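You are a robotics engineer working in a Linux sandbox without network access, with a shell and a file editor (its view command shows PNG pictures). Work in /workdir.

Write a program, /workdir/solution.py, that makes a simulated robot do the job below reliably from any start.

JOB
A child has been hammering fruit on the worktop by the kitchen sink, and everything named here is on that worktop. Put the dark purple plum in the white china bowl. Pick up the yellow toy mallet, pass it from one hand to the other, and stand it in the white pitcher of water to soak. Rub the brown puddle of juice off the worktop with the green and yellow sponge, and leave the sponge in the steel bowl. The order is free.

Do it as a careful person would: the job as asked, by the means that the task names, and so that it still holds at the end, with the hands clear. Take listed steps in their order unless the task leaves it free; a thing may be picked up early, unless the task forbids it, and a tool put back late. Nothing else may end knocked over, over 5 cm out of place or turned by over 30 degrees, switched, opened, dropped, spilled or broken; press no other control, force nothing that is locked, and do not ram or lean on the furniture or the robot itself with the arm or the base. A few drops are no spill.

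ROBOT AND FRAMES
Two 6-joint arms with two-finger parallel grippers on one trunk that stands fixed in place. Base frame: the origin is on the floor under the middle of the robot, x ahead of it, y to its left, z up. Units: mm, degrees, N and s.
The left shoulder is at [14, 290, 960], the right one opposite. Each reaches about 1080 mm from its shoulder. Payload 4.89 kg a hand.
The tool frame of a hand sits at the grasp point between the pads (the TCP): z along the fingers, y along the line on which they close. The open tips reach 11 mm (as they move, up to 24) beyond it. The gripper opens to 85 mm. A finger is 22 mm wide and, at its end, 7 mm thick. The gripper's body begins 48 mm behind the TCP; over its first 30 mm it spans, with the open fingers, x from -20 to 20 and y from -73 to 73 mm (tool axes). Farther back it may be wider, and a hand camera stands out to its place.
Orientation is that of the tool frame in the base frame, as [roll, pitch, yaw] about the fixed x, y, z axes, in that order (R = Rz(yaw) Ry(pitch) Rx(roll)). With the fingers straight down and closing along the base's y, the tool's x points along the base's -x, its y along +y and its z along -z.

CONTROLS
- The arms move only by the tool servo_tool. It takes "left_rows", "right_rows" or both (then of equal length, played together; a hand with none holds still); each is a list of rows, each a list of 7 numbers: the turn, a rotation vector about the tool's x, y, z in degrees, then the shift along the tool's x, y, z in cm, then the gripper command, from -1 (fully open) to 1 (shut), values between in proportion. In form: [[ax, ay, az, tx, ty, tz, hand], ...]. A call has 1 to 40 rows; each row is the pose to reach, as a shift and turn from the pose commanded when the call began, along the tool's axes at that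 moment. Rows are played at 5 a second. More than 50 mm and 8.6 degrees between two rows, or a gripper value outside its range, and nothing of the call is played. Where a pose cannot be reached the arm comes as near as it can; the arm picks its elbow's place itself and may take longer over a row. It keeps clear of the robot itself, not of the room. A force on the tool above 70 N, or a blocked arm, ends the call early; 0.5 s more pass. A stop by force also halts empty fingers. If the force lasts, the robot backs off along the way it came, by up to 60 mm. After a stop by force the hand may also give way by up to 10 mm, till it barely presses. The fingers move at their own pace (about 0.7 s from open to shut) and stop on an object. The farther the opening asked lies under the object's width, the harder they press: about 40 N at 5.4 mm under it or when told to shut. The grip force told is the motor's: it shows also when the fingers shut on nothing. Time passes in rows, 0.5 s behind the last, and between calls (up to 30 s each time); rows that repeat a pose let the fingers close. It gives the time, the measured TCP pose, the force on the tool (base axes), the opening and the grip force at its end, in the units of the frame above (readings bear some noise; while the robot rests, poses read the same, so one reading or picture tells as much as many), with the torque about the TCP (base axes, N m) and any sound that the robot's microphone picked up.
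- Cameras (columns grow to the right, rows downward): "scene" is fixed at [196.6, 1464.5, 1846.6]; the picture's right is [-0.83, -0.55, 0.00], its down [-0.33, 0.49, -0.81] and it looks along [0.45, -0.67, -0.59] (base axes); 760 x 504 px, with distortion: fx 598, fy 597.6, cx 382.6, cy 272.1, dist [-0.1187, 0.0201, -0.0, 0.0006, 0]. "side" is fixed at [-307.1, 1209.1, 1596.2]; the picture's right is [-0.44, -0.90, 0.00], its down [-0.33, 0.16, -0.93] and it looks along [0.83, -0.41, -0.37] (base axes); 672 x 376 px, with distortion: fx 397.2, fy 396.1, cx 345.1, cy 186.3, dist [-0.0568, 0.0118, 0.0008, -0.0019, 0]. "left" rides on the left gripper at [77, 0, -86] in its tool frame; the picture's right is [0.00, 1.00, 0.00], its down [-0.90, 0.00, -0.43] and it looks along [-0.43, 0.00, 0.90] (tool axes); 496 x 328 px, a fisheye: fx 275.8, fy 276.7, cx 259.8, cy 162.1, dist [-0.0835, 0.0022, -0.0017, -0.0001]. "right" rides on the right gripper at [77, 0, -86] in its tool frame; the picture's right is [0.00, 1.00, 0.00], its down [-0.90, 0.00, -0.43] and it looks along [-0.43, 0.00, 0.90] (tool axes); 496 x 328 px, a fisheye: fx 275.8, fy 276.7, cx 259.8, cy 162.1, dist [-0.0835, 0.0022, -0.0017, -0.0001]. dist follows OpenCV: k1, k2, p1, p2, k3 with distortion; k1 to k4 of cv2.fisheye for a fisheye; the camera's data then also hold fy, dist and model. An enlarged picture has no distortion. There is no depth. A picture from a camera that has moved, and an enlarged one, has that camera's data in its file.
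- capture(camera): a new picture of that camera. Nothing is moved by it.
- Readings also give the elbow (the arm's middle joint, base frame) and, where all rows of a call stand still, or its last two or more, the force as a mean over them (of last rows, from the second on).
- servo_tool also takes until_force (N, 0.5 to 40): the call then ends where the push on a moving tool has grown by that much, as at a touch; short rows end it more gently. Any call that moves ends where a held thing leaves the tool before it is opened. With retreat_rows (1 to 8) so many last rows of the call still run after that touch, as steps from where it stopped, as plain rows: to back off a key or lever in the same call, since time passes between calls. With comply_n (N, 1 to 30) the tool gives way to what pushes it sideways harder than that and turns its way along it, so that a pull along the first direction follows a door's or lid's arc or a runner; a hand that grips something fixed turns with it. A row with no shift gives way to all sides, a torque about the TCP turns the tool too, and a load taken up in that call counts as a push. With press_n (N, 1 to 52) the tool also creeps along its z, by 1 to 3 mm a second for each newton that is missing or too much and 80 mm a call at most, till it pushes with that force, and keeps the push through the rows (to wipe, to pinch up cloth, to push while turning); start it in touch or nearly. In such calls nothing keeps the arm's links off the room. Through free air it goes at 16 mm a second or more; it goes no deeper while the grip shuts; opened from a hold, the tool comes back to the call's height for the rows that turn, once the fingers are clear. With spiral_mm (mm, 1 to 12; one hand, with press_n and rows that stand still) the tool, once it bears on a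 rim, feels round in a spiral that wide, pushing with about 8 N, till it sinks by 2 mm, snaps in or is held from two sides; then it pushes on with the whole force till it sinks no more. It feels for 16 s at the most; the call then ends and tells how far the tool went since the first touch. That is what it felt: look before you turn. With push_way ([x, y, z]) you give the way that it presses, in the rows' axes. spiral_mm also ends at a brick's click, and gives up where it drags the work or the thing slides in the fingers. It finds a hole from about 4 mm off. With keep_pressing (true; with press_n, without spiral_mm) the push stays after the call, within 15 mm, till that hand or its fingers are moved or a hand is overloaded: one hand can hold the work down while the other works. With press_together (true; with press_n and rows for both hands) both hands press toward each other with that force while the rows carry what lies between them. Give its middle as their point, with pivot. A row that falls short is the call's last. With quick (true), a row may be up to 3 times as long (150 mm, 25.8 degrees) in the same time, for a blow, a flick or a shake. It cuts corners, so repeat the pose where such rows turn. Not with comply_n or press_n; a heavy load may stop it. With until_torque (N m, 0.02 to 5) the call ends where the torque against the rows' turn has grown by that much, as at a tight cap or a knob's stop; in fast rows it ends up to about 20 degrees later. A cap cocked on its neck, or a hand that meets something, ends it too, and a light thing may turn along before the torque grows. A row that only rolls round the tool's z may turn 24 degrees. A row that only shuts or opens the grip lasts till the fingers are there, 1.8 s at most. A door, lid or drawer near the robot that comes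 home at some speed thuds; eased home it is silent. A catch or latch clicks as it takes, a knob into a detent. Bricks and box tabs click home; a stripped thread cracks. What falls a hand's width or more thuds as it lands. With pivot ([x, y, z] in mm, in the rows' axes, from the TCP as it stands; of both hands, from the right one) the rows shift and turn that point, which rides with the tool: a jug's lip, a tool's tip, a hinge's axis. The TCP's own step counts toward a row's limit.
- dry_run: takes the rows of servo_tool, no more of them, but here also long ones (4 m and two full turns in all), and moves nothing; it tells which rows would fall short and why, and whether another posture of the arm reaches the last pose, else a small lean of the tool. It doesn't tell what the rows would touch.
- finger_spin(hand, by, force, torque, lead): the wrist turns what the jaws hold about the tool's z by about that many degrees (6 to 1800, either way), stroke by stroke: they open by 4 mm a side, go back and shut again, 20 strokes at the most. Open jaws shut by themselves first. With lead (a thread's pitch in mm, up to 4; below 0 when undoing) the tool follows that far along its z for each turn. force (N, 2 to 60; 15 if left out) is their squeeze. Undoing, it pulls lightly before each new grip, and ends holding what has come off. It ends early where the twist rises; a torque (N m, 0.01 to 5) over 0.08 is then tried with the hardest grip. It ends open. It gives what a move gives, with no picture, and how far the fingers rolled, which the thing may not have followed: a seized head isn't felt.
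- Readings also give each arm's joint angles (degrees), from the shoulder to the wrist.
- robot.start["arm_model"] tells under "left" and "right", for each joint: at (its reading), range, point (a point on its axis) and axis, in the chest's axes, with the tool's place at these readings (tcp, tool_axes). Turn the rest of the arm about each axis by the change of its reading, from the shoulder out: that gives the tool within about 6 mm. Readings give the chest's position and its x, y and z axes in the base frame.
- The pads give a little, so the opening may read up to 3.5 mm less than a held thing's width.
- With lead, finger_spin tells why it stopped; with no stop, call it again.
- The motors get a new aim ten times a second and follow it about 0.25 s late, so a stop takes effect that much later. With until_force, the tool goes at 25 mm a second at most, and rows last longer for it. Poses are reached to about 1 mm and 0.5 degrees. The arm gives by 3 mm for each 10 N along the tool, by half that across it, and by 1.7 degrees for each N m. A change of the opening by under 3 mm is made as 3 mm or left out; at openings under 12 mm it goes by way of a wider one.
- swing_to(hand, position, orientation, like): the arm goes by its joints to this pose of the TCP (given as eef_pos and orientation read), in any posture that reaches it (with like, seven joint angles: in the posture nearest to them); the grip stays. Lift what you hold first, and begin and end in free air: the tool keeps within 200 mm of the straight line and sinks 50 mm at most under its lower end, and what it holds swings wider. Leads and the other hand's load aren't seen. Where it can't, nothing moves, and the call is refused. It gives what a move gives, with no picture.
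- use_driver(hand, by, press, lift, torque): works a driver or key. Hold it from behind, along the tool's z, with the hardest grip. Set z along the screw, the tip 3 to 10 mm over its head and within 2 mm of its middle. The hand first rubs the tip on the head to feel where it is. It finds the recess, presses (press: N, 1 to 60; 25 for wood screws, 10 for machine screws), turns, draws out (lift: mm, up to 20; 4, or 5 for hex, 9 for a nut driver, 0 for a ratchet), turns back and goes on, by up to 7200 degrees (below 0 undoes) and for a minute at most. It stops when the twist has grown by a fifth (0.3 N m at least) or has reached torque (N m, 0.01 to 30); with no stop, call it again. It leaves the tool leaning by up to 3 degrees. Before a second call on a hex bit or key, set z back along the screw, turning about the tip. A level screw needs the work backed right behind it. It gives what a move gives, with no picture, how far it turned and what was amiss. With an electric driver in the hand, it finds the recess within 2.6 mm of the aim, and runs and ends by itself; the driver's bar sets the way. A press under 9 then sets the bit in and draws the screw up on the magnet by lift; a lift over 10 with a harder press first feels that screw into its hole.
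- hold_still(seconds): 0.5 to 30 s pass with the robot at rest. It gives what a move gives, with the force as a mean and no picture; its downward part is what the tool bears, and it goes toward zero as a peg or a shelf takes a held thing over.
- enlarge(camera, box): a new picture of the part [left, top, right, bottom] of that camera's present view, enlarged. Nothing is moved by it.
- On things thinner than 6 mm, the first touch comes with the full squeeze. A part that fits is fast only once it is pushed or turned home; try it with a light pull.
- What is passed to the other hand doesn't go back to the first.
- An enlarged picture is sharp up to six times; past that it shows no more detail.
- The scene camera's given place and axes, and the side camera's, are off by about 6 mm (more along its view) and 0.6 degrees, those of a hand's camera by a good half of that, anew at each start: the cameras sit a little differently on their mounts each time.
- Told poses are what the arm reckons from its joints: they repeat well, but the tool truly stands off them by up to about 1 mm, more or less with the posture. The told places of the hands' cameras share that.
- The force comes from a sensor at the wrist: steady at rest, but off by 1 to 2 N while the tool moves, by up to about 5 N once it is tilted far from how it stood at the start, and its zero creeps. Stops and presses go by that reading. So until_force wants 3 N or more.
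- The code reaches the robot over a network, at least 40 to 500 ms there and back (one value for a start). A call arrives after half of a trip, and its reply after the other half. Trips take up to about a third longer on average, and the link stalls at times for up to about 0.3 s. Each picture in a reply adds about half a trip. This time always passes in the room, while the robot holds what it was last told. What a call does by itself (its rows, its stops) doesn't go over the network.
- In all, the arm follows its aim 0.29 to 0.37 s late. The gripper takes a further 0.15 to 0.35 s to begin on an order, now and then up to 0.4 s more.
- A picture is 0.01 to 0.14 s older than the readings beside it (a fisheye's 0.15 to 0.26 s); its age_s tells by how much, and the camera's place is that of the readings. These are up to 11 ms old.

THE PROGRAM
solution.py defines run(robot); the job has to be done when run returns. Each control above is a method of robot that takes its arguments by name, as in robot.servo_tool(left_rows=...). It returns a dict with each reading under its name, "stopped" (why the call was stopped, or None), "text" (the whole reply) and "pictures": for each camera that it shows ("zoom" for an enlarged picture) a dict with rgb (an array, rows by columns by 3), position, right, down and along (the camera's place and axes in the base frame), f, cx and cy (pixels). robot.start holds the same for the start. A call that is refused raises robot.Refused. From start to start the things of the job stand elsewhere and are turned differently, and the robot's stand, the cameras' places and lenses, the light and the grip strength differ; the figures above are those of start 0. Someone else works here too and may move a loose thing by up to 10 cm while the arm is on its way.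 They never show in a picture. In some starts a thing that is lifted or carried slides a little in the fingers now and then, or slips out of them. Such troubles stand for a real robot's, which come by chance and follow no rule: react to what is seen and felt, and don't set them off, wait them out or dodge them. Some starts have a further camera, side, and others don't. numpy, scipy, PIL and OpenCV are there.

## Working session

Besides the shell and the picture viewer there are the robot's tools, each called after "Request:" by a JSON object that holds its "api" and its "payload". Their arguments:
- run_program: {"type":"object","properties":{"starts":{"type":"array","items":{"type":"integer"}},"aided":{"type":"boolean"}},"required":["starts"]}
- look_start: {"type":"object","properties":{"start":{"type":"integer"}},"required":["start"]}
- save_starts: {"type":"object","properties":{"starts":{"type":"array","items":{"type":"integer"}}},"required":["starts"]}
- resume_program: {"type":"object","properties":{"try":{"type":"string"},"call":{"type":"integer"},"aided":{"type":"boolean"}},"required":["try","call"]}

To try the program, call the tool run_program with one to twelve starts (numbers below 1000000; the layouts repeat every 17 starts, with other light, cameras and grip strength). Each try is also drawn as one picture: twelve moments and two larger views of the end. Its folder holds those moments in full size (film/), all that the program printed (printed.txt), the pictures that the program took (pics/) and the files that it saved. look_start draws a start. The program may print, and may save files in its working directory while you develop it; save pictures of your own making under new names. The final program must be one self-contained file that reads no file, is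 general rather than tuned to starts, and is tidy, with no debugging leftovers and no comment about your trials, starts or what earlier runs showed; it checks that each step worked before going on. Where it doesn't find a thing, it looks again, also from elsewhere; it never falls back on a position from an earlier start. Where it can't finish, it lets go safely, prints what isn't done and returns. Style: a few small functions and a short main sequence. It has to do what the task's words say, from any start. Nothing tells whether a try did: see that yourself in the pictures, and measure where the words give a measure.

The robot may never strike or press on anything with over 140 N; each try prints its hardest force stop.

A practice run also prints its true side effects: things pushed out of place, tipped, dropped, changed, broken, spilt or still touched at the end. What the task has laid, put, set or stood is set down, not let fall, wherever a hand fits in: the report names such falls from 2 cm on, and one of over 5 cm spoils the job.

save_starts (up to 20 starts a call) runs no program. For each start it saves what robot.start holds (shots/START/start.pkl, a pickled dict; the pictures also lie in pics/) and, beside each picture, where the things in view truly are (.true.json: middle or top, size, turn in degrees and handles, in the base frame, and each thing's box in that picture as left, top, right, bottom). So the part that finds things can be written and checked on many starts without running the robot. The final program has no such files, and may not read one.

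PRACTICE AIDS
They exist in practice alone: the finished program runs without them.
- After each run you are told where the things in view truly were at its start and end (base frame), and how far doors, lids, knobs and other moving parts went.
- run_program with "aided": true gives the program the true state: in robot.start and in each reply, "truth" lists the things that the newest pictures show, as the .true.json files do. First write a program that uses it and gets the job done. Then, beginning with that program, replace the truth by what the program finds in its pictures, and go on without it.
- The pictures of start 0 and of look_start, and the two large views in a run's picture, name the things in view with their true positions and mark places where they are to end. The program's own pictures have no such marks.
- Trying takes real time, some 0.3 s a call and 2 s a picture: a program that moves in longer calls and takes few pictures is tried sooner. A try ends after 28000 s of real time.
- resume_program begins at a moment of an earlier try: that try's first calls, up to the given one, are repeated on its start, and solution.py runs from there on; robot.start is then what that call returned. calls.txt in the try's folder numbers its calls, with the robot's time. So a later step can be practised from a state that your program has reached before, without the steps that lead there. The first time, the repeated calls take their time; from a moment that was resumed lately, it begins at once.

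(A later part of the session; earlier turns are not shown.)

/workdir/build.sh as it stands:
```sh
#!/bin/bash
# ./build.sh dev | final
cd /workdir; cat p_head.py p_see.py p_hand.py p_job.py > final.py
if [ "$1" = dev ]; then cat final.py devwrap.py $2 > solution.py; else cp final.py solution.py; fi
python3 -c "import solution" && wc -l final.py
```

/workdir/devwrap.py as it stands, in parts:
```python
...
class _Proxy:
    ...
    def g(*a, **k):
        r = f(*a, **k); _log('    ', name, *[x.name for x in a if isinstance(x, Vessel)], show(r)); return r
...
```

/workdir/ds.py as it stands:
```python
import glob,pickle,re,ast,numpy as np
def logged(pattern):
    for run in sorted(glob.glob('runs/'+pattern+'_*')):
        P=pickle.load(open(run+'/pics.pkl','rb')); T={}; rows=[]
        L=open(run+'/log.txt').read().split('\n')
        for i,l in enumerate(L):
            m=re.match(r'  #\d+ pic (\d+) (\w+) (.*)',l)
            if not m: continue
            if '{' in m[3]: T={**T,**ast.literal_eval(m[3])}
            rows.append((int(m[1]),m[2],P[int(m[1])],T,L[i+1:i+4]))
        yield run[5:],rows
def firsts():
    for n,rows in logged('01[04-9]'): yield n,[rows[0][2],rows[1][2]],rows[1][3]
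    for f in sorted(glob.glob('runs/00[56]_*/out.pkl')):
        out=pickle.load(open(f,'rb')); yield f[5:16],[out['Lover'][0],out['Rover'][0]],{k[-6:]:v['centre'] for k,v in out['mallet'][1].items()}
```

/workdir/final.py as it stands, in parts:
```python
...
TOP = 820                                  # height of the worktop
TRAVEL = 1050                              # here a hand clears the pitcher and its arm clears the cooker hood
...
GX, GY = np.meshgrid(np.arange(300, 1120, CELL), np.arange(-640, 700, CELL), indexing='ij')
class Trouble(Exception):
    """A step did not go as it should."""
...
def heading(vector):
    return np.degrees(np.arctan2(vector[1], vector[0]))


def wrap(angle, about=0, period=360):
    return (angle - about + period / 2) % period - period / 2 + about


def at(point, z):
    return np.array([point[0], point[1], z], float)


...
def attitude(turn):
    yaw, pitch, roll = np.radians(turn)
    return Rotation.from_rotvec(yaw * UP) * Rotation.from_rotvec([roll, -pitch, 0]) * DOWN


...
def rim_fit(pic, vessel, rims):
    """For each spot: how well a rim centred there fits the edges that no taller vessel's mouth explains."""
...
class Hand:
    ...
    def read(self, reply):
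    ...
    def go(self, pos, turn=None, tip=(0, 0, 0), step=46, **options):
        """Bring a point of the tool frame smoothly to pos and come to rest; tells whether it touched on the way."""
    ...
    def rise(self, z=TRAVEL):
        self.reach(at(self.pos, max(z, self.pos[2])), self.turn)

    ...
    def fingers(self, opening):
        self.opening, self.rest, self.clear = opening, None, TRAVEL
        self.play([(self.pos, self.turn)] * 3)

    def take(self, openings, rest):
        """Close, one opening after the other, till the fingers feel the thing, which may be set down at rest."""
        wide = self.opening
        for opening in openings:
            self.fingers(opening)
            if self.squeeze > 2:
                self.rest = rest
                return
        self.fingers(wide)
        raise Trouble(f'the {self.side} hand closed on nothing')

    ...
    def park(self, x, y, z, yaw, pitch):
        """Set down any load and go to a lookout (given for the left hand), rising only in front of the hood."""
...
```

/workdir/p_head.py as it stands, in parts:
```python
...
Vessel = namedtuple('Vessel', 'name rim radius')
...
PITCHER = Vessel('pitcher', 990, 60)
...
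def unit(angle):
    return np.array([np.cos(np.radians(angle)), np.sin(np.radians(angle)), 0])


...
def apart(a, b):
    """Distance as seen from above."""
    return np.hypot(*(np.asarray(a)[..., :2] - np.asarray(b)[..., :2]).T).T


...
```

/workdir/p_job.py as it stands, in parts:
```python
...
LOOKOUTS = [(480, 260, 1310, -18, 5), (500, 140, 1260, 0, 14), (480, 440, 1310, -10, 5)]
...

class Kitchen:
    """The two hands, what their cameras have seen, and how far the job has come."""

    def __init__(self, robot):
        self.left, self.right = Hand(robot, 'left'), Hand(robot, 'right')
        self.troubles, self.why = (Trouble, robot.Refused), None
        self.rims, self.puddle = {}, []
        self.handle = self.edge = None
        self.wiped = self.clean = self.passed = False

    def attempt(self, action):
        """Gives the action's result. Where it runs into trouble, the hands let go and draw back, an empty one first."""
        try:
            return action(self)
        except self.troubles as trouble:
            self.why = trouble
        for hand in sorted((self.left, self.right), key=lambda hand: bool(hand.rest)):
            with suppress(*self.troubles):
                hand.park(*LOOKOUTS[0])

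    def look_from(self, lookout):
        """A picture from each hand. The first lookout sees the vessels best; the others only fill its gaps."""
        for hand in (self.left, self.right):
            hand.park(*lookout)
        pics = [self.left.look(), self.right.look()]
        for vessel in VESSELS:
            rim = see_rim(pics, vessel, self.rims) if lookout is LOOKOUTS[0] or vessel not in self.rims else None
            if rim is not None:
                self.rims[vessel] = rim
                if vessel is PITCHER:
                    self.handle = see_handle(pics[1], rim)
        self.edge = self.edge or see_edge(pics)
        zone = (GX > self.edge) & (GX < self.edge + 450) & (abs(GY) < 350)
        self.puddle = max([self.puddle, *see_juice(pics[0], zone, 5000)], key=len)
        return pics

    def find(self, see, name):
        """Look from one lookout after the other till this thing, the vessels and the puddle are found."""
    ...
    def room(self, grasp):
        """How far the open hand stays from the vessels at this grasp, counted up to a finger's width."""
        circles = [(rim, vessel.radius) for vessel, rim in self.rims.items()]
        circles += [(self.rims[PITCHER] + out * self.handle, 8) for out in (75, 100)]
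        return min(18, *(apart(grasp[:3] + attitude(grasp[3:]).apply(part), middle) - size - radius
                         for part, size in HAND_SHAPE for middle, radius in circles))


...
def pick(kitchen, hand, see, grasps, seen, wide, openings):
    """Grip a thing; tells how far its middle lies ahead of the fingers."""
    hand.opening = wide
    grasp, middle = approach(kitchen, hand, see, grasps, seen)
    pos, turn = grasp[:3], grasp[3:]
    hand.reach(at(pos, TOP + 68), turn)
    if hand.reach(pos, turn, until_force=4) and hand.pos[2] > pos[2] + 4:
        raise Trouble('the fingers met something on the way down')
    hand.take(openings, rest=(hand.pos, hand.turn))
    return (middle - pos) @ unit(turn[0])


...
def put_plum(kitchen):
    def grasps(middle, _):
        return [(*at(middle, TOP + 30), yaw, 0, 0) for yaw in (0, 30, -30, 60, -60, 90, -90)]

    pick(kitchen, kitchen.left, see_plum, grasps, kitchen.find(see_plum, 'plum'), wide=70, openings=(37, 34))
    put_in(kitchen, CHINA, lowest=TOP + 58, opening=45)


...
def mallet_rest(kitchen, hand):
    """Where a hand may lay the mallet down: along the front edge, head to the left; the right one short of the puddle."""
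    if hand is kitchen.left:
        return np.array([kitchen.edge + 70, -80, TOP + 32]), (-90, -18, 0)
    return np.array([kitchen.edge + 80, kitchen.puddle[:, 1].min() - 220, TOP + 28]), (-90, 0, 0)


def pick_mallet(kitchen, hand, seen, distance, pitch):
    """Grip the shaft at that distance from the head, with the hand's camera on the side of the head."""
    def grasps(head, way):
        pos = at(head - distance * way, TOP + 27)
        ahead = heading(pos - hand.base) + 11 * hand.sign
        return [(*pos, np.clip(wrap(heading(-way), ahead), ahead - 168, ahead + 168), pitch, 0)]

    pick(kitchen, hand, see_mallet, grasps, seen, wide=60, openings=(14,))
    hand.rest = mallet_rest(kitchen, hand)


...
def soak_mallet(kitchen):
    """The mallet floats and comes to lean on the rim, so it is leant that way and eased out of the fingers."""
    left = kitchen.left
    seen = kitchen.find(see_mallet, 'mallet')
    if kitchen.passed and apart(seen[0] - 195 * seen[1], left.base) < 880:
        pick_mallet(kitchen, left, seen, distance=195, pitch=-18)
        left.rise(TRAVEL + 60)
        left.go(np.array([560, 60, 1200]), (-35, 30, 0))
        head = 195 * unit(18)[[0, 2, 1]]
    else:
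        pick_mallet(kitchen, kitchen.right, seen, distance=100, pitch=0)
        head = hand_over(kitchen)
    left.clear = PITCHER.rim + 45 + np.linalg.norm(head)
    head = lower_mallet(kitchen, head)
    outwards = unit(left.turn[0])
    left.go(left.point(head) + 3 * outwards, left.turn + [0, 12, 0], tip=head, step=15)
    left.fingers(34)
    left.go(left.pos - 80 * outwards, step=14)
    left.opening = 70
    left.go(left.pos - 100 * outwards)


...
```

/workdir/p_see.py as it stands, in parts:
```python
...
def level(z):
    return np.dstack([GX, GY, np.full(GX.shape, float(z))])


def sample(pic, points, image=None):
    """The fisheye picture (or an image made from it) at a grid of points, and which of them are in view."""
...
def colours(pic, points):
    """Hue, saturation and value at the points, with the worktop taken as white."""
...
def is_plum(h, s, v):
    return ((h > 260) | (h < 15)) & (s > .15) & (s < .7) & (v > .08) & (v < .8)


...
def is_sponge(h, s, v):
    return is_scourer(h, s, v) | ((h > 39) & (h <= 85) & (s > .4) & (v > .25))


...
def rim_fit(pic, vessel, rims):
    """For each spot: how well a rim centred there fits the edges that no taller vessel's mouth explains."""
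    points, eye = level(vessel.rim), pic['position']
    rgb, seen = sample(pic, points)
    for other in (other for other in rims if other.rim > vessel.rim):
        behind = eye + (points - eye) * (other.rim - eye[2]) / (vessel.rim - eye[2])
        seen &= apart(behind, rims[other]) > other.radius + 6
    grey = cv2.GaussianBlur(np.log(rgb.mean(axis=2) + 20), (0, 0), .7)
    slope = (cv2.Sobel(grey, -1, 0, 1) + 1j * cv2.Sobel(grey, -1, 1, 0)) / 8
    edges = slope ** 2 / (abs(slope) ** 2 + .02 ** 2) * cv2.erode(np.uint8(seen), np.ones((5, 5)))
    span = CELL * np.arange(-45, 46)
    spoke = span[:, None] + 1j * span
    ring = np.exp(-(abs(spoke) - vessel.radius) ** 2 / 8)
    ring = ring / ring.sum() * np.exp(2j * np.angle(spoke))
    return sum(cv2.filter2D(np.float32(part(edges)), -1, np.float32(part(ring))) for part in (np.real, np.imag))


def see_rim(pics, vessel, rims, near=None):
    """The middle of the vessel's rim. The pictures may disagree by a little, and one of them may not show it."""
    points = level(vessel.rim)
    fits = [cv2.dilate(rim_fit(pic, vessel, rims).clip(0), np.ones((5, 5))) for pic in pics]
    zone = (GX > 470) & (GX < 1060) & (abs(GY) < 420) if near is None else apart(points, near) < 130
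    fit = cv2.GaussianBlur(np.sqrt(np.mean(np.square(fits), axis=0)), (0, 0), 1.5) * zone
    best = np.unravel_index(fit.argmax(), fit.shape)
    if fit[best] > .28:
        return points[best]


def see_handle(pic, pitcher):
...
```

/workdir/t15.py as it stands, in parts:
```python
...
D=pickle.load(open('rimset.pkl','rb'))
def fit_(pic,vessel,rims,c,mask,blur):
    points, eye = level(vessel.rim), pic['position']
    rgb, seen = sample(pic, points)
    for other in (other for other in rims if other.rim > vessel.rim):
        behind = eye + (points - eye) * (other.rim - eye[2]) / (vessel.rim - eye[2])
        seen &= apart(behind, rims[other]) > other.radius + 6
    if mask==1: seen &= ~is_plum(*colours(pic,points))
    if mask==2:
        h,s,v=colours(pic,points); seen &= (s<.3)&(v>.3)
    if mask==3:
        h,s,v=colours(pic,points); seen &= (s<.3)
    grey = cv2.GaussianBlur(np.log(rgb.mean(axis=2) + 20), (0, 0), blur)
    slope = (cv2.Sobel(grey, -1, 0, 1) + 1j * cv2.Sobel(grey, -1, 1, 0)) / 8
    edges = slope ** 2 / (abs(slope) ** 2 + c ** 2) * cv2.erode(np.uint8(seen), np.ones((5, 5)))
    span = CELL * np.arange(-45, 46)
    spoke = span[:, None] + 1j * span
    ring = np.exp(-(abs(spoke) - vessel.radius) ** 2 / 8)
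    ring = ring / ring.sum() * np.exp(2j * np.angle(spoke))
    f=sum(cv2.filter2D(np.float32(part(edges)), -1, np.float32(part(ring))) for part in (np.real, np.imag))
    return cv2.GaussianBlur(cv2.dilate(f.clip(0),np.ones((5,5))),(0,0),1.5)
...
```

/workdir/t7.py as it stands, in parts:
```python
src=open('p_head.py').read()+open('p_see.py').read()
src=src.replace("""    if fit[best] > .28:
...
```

View /workdir/v/a.png

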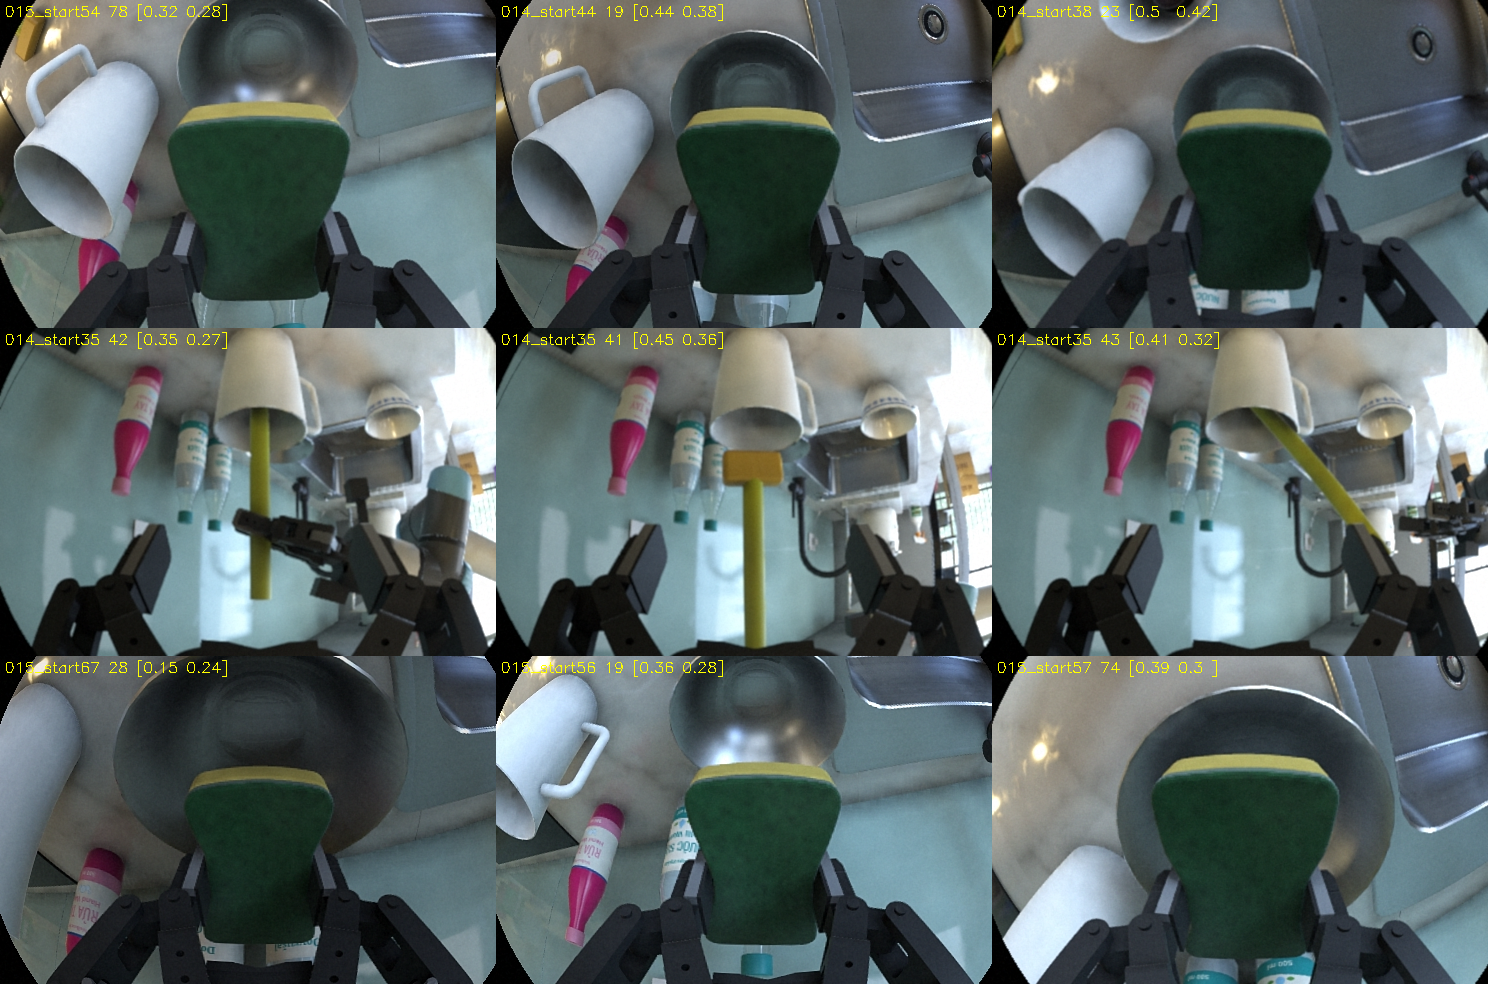

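```bash
cd /workdir && python3 - <<'E'
s=open('t15.py').read()
s=s.replace("    if mask==2:","    if mask==4:\n        hsv=colours(pic,points); seen &= ~(is_plum(*hsv)|is_sponge(*hsv))\n    if mask==2:")
open('t15.py','w').write(s)
E
cat > t17.py <<'E'
from t15 import *
def two(k):
    n,i,kind,v,pic,tr,rims=D[k]; v=Vessel(*v); rims={Vessel(*a):b for a,b in rims.items()}
    f=fit_(pic,v,rims,.02,4,.7); L=level(0); d=apart(L,tr)
    b=np.unravel_index((f*(d<(25 if v==PITCHER else 12))).argmax(),f.shape); T=L[b]; d=apart(L,T)
    out=[f[b],f[(d>22)&(d<130)].max()]
    for bonus in (0,.2,.35):
        for off in (8,30,60,95):
            ok=none=0
            for a in range(0,360,45):
                dd=apart(L,T+off*unit(a)); g=f*(dd<130)*(1+bonus*np.exp(-(dd/25)**2)); bb=np.unravel_index(g.argmax(),g.shape)
                none+=g[bb]<.28; ok+=g[bb]>=.28 and apart(L[bb],T)<7
            out+=[ok/8,1-(ok+none)/8]
    return out
if __name__=='__main__':
  with Pool(4) as P: R=np.array(P.map(two,range(len(D))))
  np.set_printoptions(precision=2,suppress=True,linewidth=200)
  for kind in ('china hi','china lo','steel hi','steel lo','pitcher'):
    r=R[[d[2]==kind for d in D]]; print(kind,len(r),'min',np.sort(r[:,0])[:3],'margin',np.sort(r[:,0]-r[:,1])[:3])
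    print('   ok',r[:,2::2].mean(0).reshape(3,4).tolist() and np.round(r[:,2::2].mean(0),2),'\n   wrong',np.round(r[:,3::2].mean(0),2))
E
time python3 t17.py
```

```text
china hi 57 min [0.5  0.5  0.51] margin [0.1  0.1  0.13]
   ok [1. 1. 1. 1. 1. 1. 1. 1. 1. 1. 1. 1.] 
   wrong [0. 0. 0. 0. 0. 0. 0. 0. 0. 0. 0. 0.]
china lo 20 min [0.24 0.26 0.27] margin [-0.04 -0.01 -0.  ]
   ok [0.81 0.82 0.83 0.82 0.95 0.89 0.83 0.82 0.98 0.92 0.84 0.82] 
   wrong [0.09 0.08 0.08 0.09 0.05 0.07 0.11 0.09 0.02 0.08 0.09 0.09]
steel hi 35 min [0.35 0.44 0.44] margin [0.06 0.17 0.18]
   ok [1. 1. 1. 1. 1. 1. 1. 1. 1. 1. 1. 1.] 
   wrong [0. 0. 0. 0. 0. 0. 0. 0. 0. 0. 0. 0.]
steel lo 21 min [0.17 0.34 0.34] margin [-0.02  0.11  0.13]
   ok [0.95 0.95 0.95 0.95 0.95 0.95 0.95 0.95 0.95 0.94 0.95 0.95] 
   wrong [0.   0.   0.   0.   0.   0.01 0.   0.   0.   0.01 0.   0.  ]
pitcher 82 min [0.37 0.4  0.41] margin [0.09 0.13 0.14]
   ok [1. 1. 1. 1. 1. 1. 1. 1. 1. 1. 1. 1.] 
   wrong [0. 0. 0. 0. 0. 0. 0. 0. 0. 0. 0. 0.]
real	2m19.249s
user	4m32.913s
sys	0m1.539s
```

```bash
cd /workdir && cp final.py v3_final.py && python3 - <<'E'
def sub(f,a,b):
    s=open(f).read(); assert s.count(a)==1,(f,a); open(f,'w').write(s.replace(a,b))
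sub('p_see.py','''    """For each spot: how well a rim centred there fits the edges that no taller vessel's mouth explains."""
    points, eye = level(vessel.rim), pic['position']
    rgb, seen = sample(pic, points)
''','''    """For each spot: how well a rim centred there fits the edges that no held thing or taller vessel explains."""
    points, eye = level(vessel.rim), pic['position']
    rgb, seen = sample(pic, points)
    hsv = colours(pic, points)
    seen &= ~is_plum(*hsv) & ~is_sponge(*hsv)
''')
sub('p_see.py','''    zone = (GX > 470) & (GX < 1060) & (abs(GY) < 420) if near is None else apart(points, near) < 130
    fit = cv2.GaussianBlur(np.sqrt(np.mean(np.square(fits), axis=0)), (0, 0), 1.5) * zone
''','''    fit = cv2.GaussianBlur(np.sqrt(np.mean(np.square(fits), axis=0)), (0, 0), 1.5)
    if near is None:
        fit *= (GX > 470) & (GX < 1060) & (abs(GY) < 420)
    else:
        fit *= (apart(points, near) < 130) * (1 + .3 * np.exp(-(apart(points, near) / 25) ** 2))
''')
sub('p_hand.py','''        """Close, one opening after the other, till the fingers feel the thing, which may be set down at rest."""
        wide = self.opening
        for opening in openings:
            self.fingers(opening)
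            if self.squeeze > 2:
                self.rest = rest
                return
        self.fingers(wide)
''','''        """Close, a little farther at each try, till the fingers feel the thing, which may be set down at rest."""
        wide = self.opening
        for opening in openings:
            with suppress(Trouble):
                self.fingers(opening)
            if self.squeeze > 3:
                self.rest = rest
                return
            self.fingers(wide)
''')
sub('p_job.py','''class Kitchen:
''','''class Rims(dict):
    def __missing__(self, vessel):
        raise Trouble(f'not found: {vessel.name}')


class Kitchen:
''')
sub('p_job.py','self.rims, self.puddle = {}, []','self.rims, self.puddle, self.blocked = Rims(), [], []')
sub('p_job.py','''        """Gives the action's result. Where it runs into trouble, the hands let go and draw back, an empty one first."""
''','''        """Gives the action's result. Where it runs into trouble, the hands let go, draw back and look again."""
''')
sub('p_job.py','''        for hand in sorted((self.left, self.right), key=lambda hand: bool(hand.rest)):
            with suppress(*self.troubles):
                hand.park(*LOOKOUTS[0])

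    def look_from(self, lookout):
''','''        with suppress(*self.troubles):
            self.look_from(LOOKOUTS[0])

    def look_from(self, lookout):
''')
sub('p_job.py','''        for hand in (self.left, self.right):
            hand.park(*lookout)
''','''        for hand in sorted((self.left, self.right), key=lambda hand: bool(hand.rest)):
            hand.park(*lookout)
''')
sub('p_job.py','''        """How far the open hand stays from the vessels at this grasp, counted up to a finger's width."""
''','''        """How far the open hand stays from the vessels, up to a finger's width; less where it was blocked before."""
''')
sub('p_job.py','''        return min(18, *(apart(grasp[:3] + attitude(grasp[3:]).apply(part), middle) - size - radius
                         for part, size in HAND_SHAPE for middle, radius in circles))
''','''        gaps = [apart(grasp[:3] + attitude(grasp[3:]).apply(part), middle) - size - radius
                for part, size in HAND_SHAPE for middle, radius in circles]
        return min(18, *gaps) - 20 * sum(np.linalg.norm(other - grasp) < 20 for other in self.blocked)
''')
sub('p_job.py','''        raise Trouble('the fingers met something on the way down')
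''','''        kitchen.blocked.append(grasp)
        raise Trouble('the fingers met something on the way down')
''')
sub('p_job.py','(0, 30, -30, 60, -60, 90, -90)','(0, 60, -60, 30, -30, 90, -90)')
sub('p_job.py','''    pick(kitchen, kitchen.left, see_plum, grasps, kitchen.find(see_plum, 'plum'), wide=70, openings=(37, 34))
''','''    seen = kitchen.find(see_plum, 'plum')
    pick(kitchen, kitchen.left, see_plum, grasps, seen, wide=70, openings=(38.5, 37, 35.5, 34))
''')
sub('p_job.py','''    """Grip the shaft at that distance from the head, with the hand's camera on the side of the head."""
    def grasps(head, way):
        pos = at(head - distance * way, TOP + 27)
        ahead = heading(pos - hand.base) + 11 * hand.sign
        return [(*pos, np.clip(wrap(heading(-way), ahead), ahead - 168, ahead + 168), pitch, 0)]

    pick(kitchen, hand, see_mallet, grasps, seen, wide=60, openings=(14,))
    hand.rest = mallet_rest(kitchen, hand)
''','''    """Grip the shaft, the hand's camera towards the head; gives the distance from the head, that one or more."""
    def grasps(head, way):
        ahead = heading(head - distance * way - hand.base) + 11 * hand.sign
        yaw = np.clip(wrap(heading(-way), ahead), ahead - 168, ahead + 168)
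        return [(*at(head - (distance + more) * way, TOP + 27), yaw, pitch, 0) for more in (0, 50)]

    ahead = pick(kitchen, hand, see_mallet, grasps, seen, wide=60, openings=(14, 14))
    hand.rest = mallet_rest(kitchen, hand)
    return -ahead
''')
sub('p_job.py','''        pick_mallet(kitchen, left, seen, distance=195, pitch=-18)
        left.rise(TRAVEL + 60)
        left.go(np.array([560, 60, 1200]), (-35, 30, 0))
        head = 195 * unit(18)[[0, 2, 1]]
''','''        head = pick_mallet(kitchen, left, seen, distance=195, pitch=-18) * unit(18)[[0, 2, 1]]
        left.rise(TRAVEL + 60)
        left.go(np.array([560, 60, 1200]), (-35, 30, 0))
''')
E
./build.sh dev; cat t7.py | head -30
```

```text
720 final.py
src=open('p_head.py').read()+open('p_see.py').read()
src=src.replace("""    if fit[best] > .28:
        return points[best]""","    return points[best],fit[best],(fit*(apart(points,points[best])>40)).max()")
exec(src)
from ds import *
N={PITCHER:'itcher',CHINA:'r bowl',STEEL:'l bowl'}
for n,pics,T in firsts():
    rims={}; o=[]
    for v in N:
        p,f,g=see_rim(pics,v,rims); rims[v]=p; o.append(f"{v.name[:2]} {apart(p,T[N[v]]):3.0f}/{f:.2f}/{g:.2f}")
    del rims[STEEL]; p,f,g=see_rim(pics[:1],STEEL,rims)
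    print(n,*o,f"left only {apart(p,T[N[v]]):3.0f}/{f:.2f}/{g:.2f}")
for n,rows in logged('01[04]'):
    o=[]; rims=None
    for i,side,pic,T,nxt in rows:
        if 'see_rim' in nxt[0] and 'see_rim' not in nxt[1] and len(o)<9:
            v=[v for v in N if v.name in nxt[0]][0]
            rims={w:at(T[N[w]],w.rim) for w in N}
            rims[PITCHER]=see_rim([rows[0][2],rows[1][2]],PITCHER,{})[0]; c=rims[v]
            p,f,g=see_rim([pic],v,rims,c); o.append(f"{i}{v.name[:2]} {apart(p,c):.0f}/{f:.2f}/{g:.2f}")
    print(n,*o)
```

```bash
cd /workdir && sed -i 's/openings=(14, 14)/openings=(14,)/' p_job.py && ./build.sh dev && head -13 t7.py > t7a.py && python3 t7a.py | awk '{print}' | cut -c1-110
```

```text
720 final.py  File "/workdir/t7a.py", line 13
    for n,rows in logged('01[04]'):
IndentationError: expected an indented block after 'for' statement on line 13
```

```bash
cd /workdir && head -12 t7.py > t7a.py && python3 t7a.py | cut -c1-110
```

```text
010_start23 pi  15/0.69/0.36 ch   5/0.61/0.38 st   4/0.53/0.25 left only   4/0.69/0.35
010_start25 pi  15/0.58/0.36 ch   5/0.78/0.38 st   3/0.50/0.25 left only   3/0.68/0.35
010_start26 pi  20/0.71/0.40 ch   4/0.75/0.40 st   2/0.52/0.24 left only   2/0.73/0.30
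010_start33 pi   8/0.69/0.46 ch   6/0.59/0.38 st  15/0.50/0.24 left only  10/0.63/0.34
014_start34 pi  16/0.65/0.36 ch   4/0.75/0.39 st   6/0.47/0.29 left only   6/0.66/0.41
014_start35 pi  18/0.66/0.42 ch  12/0.73/0.31 st  18/0.46/0.24 left only  18/0.59/0.32
014_start38 pi  20/0.66/0.40 ch   4/0.66/0.39 st   9/0.47/0.28 left only   9/0.64/0.39
014_start40 pi  23/0.72/0.38 ch   4/0.74/0.38 st   3/0.52/0.25 left only   3/0.67/0.32
014_start42 pi  23/0.51/0.33 ch   1/0.77/0.37 st   4/0.47/0.25 left only   6/0.65/0.29
014_start44 pi  27/0.63/0.38 ch   6/0.72/0.38 st   8/0.49/0.29 left only   8/0.69/0.41
014_start48 pi  25/0.52/0.40 ch   8/0.61/0.40 st  11/0.43/0.29 left only  13/0.60/0.41
014_start50 pi  20/0.63/0.39 ch   9/0.58/0.38 st   6/0.45/0.29 left only  13/0.58/0.41
015_start53 pi  16/0.67/0.44 ch   7/0.76/0.38 st   8/0.49/0.25 left only   8/0.65/0.31
015_start54 pi  34/0.50/0.31 ch   9/0.62/0.39 st   9/0.52/0.24 left only   8/0.68/0.31
015_start56 pi  27/0.60/0.35 ch   5/0.63/0.40 st   9/0.53/0.24 left only   9/0.59/0.34
015_start57 pi  13/0.68/0.28 ch   7/0.72/0.40 st  10/0.48/0.26 left only  10/0.62/0.30
015_start58 pi  29/0.70/0.34 ch   4/0.77/0.38 st   6/0.52/0.24 left only   6/0.70/0.30
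015_start60 pi  16/0.69/0.37 ch   5/0.73/0.39 st   3/0.53/0.27 left only   3/0.75/0.29
015_start62 pi  19/0.71/0.42 ch   6/0.68/0.36 st   8/0.50/0.24 left only  10/0.67/0.34
015_start63 pi  24/0.65/0.35 ch   3/0.71/0.39 st   0/0.53/0.27 left only   0/0.73/0.37
015_start64 pi  27/0.67/0.34 ch   2/0.65/0.35 st   2/0.54/0.27 left only   4/0.71/0.39
015_start65 pi  25/0.61/0.41 ch   1/0.58/0.37 st   3/0.49/0.24 left only   3/0.66/0.29
015_start66 pi  23/0.69/0.37 ch   0/0.71/0.31 st   4/0.49/0.23 left only   4/0.67/0.29
015_start67 pi  17/0.73/0.45 ch   4/0.58/0.38 st   6/0.57/0.23 left only   8/0.66/0.31
005_start2/ pi  26/0.50/0.42 ch   2/0.80/0.38 st   2/0.56/0.25 left only   3/0.70/0.34
006_start10 pi  15/0.59/0.47 ch   8/0.75/0.39 st   8/0.56/0.26 left only   9/0.72/0.36
006_start14 pi  25/0.57/0.38 ch   2/0.82/0.38 st   4/0.53/0.27 left only   5/0.70/0.34
006_start16 pi  22/0.51/0.45 ch   3/0.77/0.41 st   2/0.56/0.28 left only   2/0.68/0.38
006_start4/ pi  22/0.50/0.39 ch   3/0.76/0.40 st   1/0.53/0.31 left only   4/0.68/0.40
006_start6/ pi  20/0.64/0.36 ch   2/0.79/0.38 st   3/0.51/0.26 left only   3/0.66/0.34
006_start8/ pi  22/0.61/0.42 ch   3/0.80/0.39 st   1/0.55/0.25 left only   4/0.70/0.34
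```

```bash
cd /workdir && cat > t18.py <<'E'
from final import *
from ds import *
L=level(990)
for n,pics,T in firsts():
    fs=[cv2.GaussianBlur(cv2.dilate(rim_fit(p,PITCHER,{}).clip(0),np.ones((5,5))),(0,0),1.5) for p in pics]
    zone=(GX > 470) & (GX < 1060) & (abs(GY) < 420); o=[]
    for f in (np.sqrt(np.mean(np.square(fs),axis=0)),np.mean(fs,axis=0),np.sqrt(fs[0]*fs[1])):
        f=f*zone; b=np.unravel_index((f*(apart(L,T['itcher'])<45)).argmax(),f.shape); g=f*(apart(L,L[b])>40); c=np.unravel_index(g.argmax(),f.shape)
        o.append((b,c,f[b]-f[c]))
    b,c,_=o[0]
    if o[0][2]<.25: print(n,'true %.2f %.2f'%(fs[0][b],fs[1][b]),'second %.2f %.2f'%(fs[0][c],fs[1][c]),L[c][:2],'ch',T['r bowl'][:2],'st',T['l bowl'][:2],'margins',*['%.2f'%x[2] for x in o])
E
python3 t18.py
```

```text
010_start25 true 0.55 0.60 second 0.49 0.12 [774. 210.] ch [675.0, 187.0] st [867.0, 195.0] margins 0.22 0.24 0.25
010_start33 true 0.71 0.66 second 0.65 0.06 [862. 142.] ch [730.0, 100.0] st [986.0, 109.0] margins 0.22 0.33 0.42
014_start35 true 0.65 0.66 second 0.58 0.03 [814. 216.] ch [668.0, 176.0] st [934.0, 198.0] margins 0.24 0.34 0.37
014_start42 true 0.38 0.61 second 0.41 0.23 [616. 210.] ch [675.0, 187.0] st [867.0, 195.0] margins 0.18 0.18 0.18
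014_start44 true 0.73 0.49 second 0.53 0.00 [792. 248.] ch [680.0, 200.0] st [890.0, 230.0] margins 0.25 0.33 0.34
014_start48 true 0.12 0.72 second 0.51 0.25 [674. 178.] ch [725.0, 146.0] st [907.0, 150.0] margins 0.12 0.06 0.04
014_start50 true 0.56 0.69 second 0.05 0.55 [866.  28.] ch [730.0, 100.0] st [986.0, 109.0] margins 0.24 0.32 0.33
015_start53 true 0.67 0.68 second 0.62 0.02 [786. 202.] ch [681.0, 192.0] st [890.0, 180.0] margins 0.23 0.36 0.38
015_start54 true 0.70 0.02 second 0.43 0.06 [820. 156.] ch [698.0, 11.0] st [923.0, 133.0] margins 0.19 0.21 0.22
015_start56 true 0.47 0.71 second 0.50 0.01 [860. 174.] ch [691.0, 143.0] st [981.0, 144.0] margins 0.25 0.27 0.27
015_start65 true 0.37 0.79 second 0.56 0.15 [802. 178.] ch [725.0, 146.0] st [907.0, 150.0] margins 0.21 0.22 0.22
005_start2/ true 0.49 0.51 second 0.59 0.05 [794. 176.] ch [681.0, 192.0] st [890.0, 180.0] margins 0.08 0.17 0.22
006_start10 true 0.73 0.40 second 0.65 0.10 [790. 214.] ch [680.0, 200.0] st [890.0, 230.0] margins 0.12 0.19 0.26
006_start14 true 0.17 0.79 second 0.51 0.13 [804. 158.] ch [725.0, 146.0] st [907.0, 150.0] margins 0.20 0.16 0.09
006_start16 true 0.24 0.68 second 0.61 0.15 [872. 120.] ch [730.0, 100.0] st [986.0, 109.0] margins 0.06 0.08 0.09
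006_start4/ true 0.48 0.51 second 0.54 0.12 [764. 188.] ch [680.0, 150.0] st [849.0, 195.0] margins 0.10 0.16 0.21
006_start8/ true 0.52 0.69 second 0.58 0.09 [774. 192.] ch [675.0, 187.0] st [867.0, 195.0] margins 0.20 0.27 0.34
```

```bash
cd /workdir && cat > t19.py <<'E'
from final import *
from ds import *
np.set_printoptions(precision=2,suppress=True,linewidth=200)
L=level(990); R=[]
for n,pics,T in firsts():
    fs=[cv2.GaussianBlur(cv2.dilate(rim_fit(p,PITCHER,{}).clip(0),np.ones((5,5))),(0,0),1.5) for p in pics]
    V=[cv2.blur(colours(p,L)[2].clip(0,1),(35,35)) for p in pics]
    # wall: halfway down, on the axis
    W=[cv2.blur(colours(p,level(900))[2].clip(0,1),(25,25)) for p in pics]
    zone=(GX > 470) & (GX < 1060) & (abs(GY) < 420)
    f=np.sqrt(np.mean(np.square(fs),axis=0))*zone; b=np.unravel_index((f*(apart(L,T['itcher'])<45)).argmax(),f.shape); g=f*(apart(L,L[b])>40); c=np.unravel_index(g.argmax(),f.shape)
    k=int(fs[1][c]>fs[0][c]); j=int(fs[1][b]>fs[0][b])
    row=[V[j][b],W[j][b],V[k][c],W[k][c],f[b]-f[c]]
    for ws in (V,W,[v*w for v,w in zip(V,W)],[np.minimum(v,w) for v,w in zip(V,W)]):
        f=np.sqrt(np.mean(np.square([a*w for a,w in zip(fs,ws)]),axis=0))*zone
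        row+=[f[apart(L,L[b])<15].max()/f[apart(L,L[b])>40].max()]
    R.append(row)
R=np.array(R); print('Vtrue Wtrue Vfalse Wfalse margin ratios V W VW min'); print(R.min(0)); print(np.median(R,0)); print(R.max(0)); print(R[np.argsort(R[:,4])[:6]])
E
python3 t19.py
```

```text
Vtrue Wtrue Vfalse Wfalse margin ratios V W VW min
[0.58 0.74 0.63 0.48 0.06 0.94 1.62 1.19 1.09]
[0.67 0.99 0.72 0.61 0.25 1.7  2.38 2.05 1.92]
[0.89 1.   0.76 0.82 0.4  2.24 3.07 2.69 2.57]
[[0.64 0.99 0.72 0.58 0.06 1.03 1.76 1.46 1.26]
 [0.61 1.   0.72 0.56 0.08 0.94 1.94 1.24 1.17]
 [0.64 0.99 0.69 0.54 0.1  1.08 1.65 1.23 1.09]
 [0.65 1.   0.76 0.81 0.12 1.18 1.62 1.48 1.18]
 [0.73 1.   0.76 0.63 0.12 1.19 1.97 1.68 1.42]
 [0.74 0.93 0.66 0.82 0.18 1.47 1.79 1.5  1.48]]
```

```bash
cd /workdir && cat > t20.py <<'E'
from t15 import *
def two(k):
    n,i,kind,v,pic,tr,rims=D[k]; v=Vessel(*v)
    f0=fit_(pic,v,{},.02,4,.7); L=level(0); d=apart(L,tr); out=[]
    for f in (f0,f0*cv2.blur(colours(pic,level(900))[2].clip(0,1),(25,25))):
        b=np.unravel_index((f*(d<25)).argmax(),f.shape); T=L[b]; dd=apart(L,T)
        out+=[f[b],f[b]/f[(dd>22)&(dd<130)].max()]
    return out
if __name__=='__main__':
  with Pool(4) as P: R=np.array(P.map(two,[k for k in range(len(D)) if D[k][2]=='pitcher']))
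  np.set_printoptions(precision=2,suppress=True,linewidth=200); print(np.sort(R,0)[:4]); print(np.median(R,0))
E
python3 t20.py
```

```text
[[0.37 1.35 0.3  1.29]
 [0.4  1.37 0.31 1.46]
 [0.41 1.41 0.31 1.46]
 [0.41 1.42 0.32 1.5 ]]
[0.53 2.14 0.42 2.11]
```

```bash
cd /workdir && python3 - <<'E'
s=open('p_see.py').read()
a=s.index("    fits = [cv2.dilate(rim_fit"); b=s.index("    best = np.unravel_index")
s=s[:a]+'''    fits = np.array([cv2.dilate(rim_fit(pic, vessel, rims).clip(0), np.ones((5, 5))) for pic in pics])
    if near is not None:
        fits *= (apart(points, near) < 130) * (1 + .3 * np.exp(-(apart(points, near) / 25) ** 2))
    elif vessel is PITCHER:                # its white wall tells it from the steel bowl
        fits *= [cv2.blur(colours(pic, level(TOP + 80))[2].clip(0, 1), (25, 25)) for pic in pics]
    zone = (GX > 470) & (GX < 1060) & (abs(GY) < 420)
    fit = cv2.GaussianBlur(np.sqrt(np.mean(fits ** 2, axis=0)), (0, 0), 1.5) * zone
'''+s[b:]
open('p_see.py','w').write(s)
E
./build.sh dev && python3 t7a.py | awk '{print $1,$3,$5,$7}' | paste - - | cut -c1-130
```

```text
721 final.py
010_start23 17/0.68/0.24 5/0.61/0.38 4/0.53/0.25	010_start25 15/0.57/0.28 5/0.78/0.38 3/0.50/0.25
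010_start26 19/0.69/0.27 4/0.75/0.40 2/0.52/0.24	010_start33 8/0.67/0.28 6/0.59/0.38 15/0.50/0.24
014_start34 16/0.64/0.27 4/0.75/0.39 6/0.47/0.29	014_start35 18/0.66/0.27 12/0.73/0.31 18/0.46/0.24
014_start38 20/0.65/0.27 4/0.66/0.39 9/0.47/0.28	014_start40 23/0.70/0.23 4/0.74/0.38 3/0.52/0.25
014_start42 23/0.49/0.27 1/0.77/0.37 4/0.47/0.25	014_start44 27/0.61/0.24 6/0.72/0.38 8/0.49/0.29
014_start48 25/0.52/0.32 8/0.61/0.40 11/0.43/0.29	014_start50 22/0.62/0.30 9/0.58/0.38 6/0.45/0.29
015_start53 16/0.66/0.27 7/0.76/0.38 8/0.48/0.25	015_start54 34/0.50/0.25 9/0.62/0.39 9/0.52/0.24
015_start56 27/0.59/0.27 5/0.63/0.40 9/0.53/0.24	015_start57 13/0.67/0.23 7/0.72/0.40 10/0.48/0.26
015_start58 29/0.68/0.25 4/0.77/0.38 6/0.52/0.24	015_start60 16/0.66/0.24 5/0.73/0.39 3/0.53/0.27
015_start62 19/0.70/0.28 6/0.68/0.36 8/0.50/0.24	015_start63 24/0.65/0.27 3/0.71/0.39 0/0.53/0.27
015_start64 27/0.66/0.25 2/0.65/0.35 2/0.54/0.27	015_start65 25/0.61/0.31 1/0.58/0.37 3/0.49/0.24
015_start66 23/0.67/0.24 0/0.71/0.31 4/0.49/0.23	015_start67 17/0.72/0.26 4/0.58/0.38 6/0.57/0.23
005_start2/ 26/0.50/0.26 2/0.80/0.38 2/0.56/0.25	006_start10 15/0.58/0.30 8/0.75/0.39 8/0.56/0.26
006_start14 23/0.56/0.27 2/0.82/0.38 4/0.53/0.27	006_start16 22/0.48/0.27 3/0.77/0.41 2/0.56/0.28
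006_start4/ 22/0.49/0.30 3/0.76/0.40 1/0.53/0.31	006_start6/ 22/0.62/0.26 2/0.79/0.38 3/0.51/0.26
006_start8/ 24/0.47/0.27 3/0.80/0.39 1/0.55/0.25	
```

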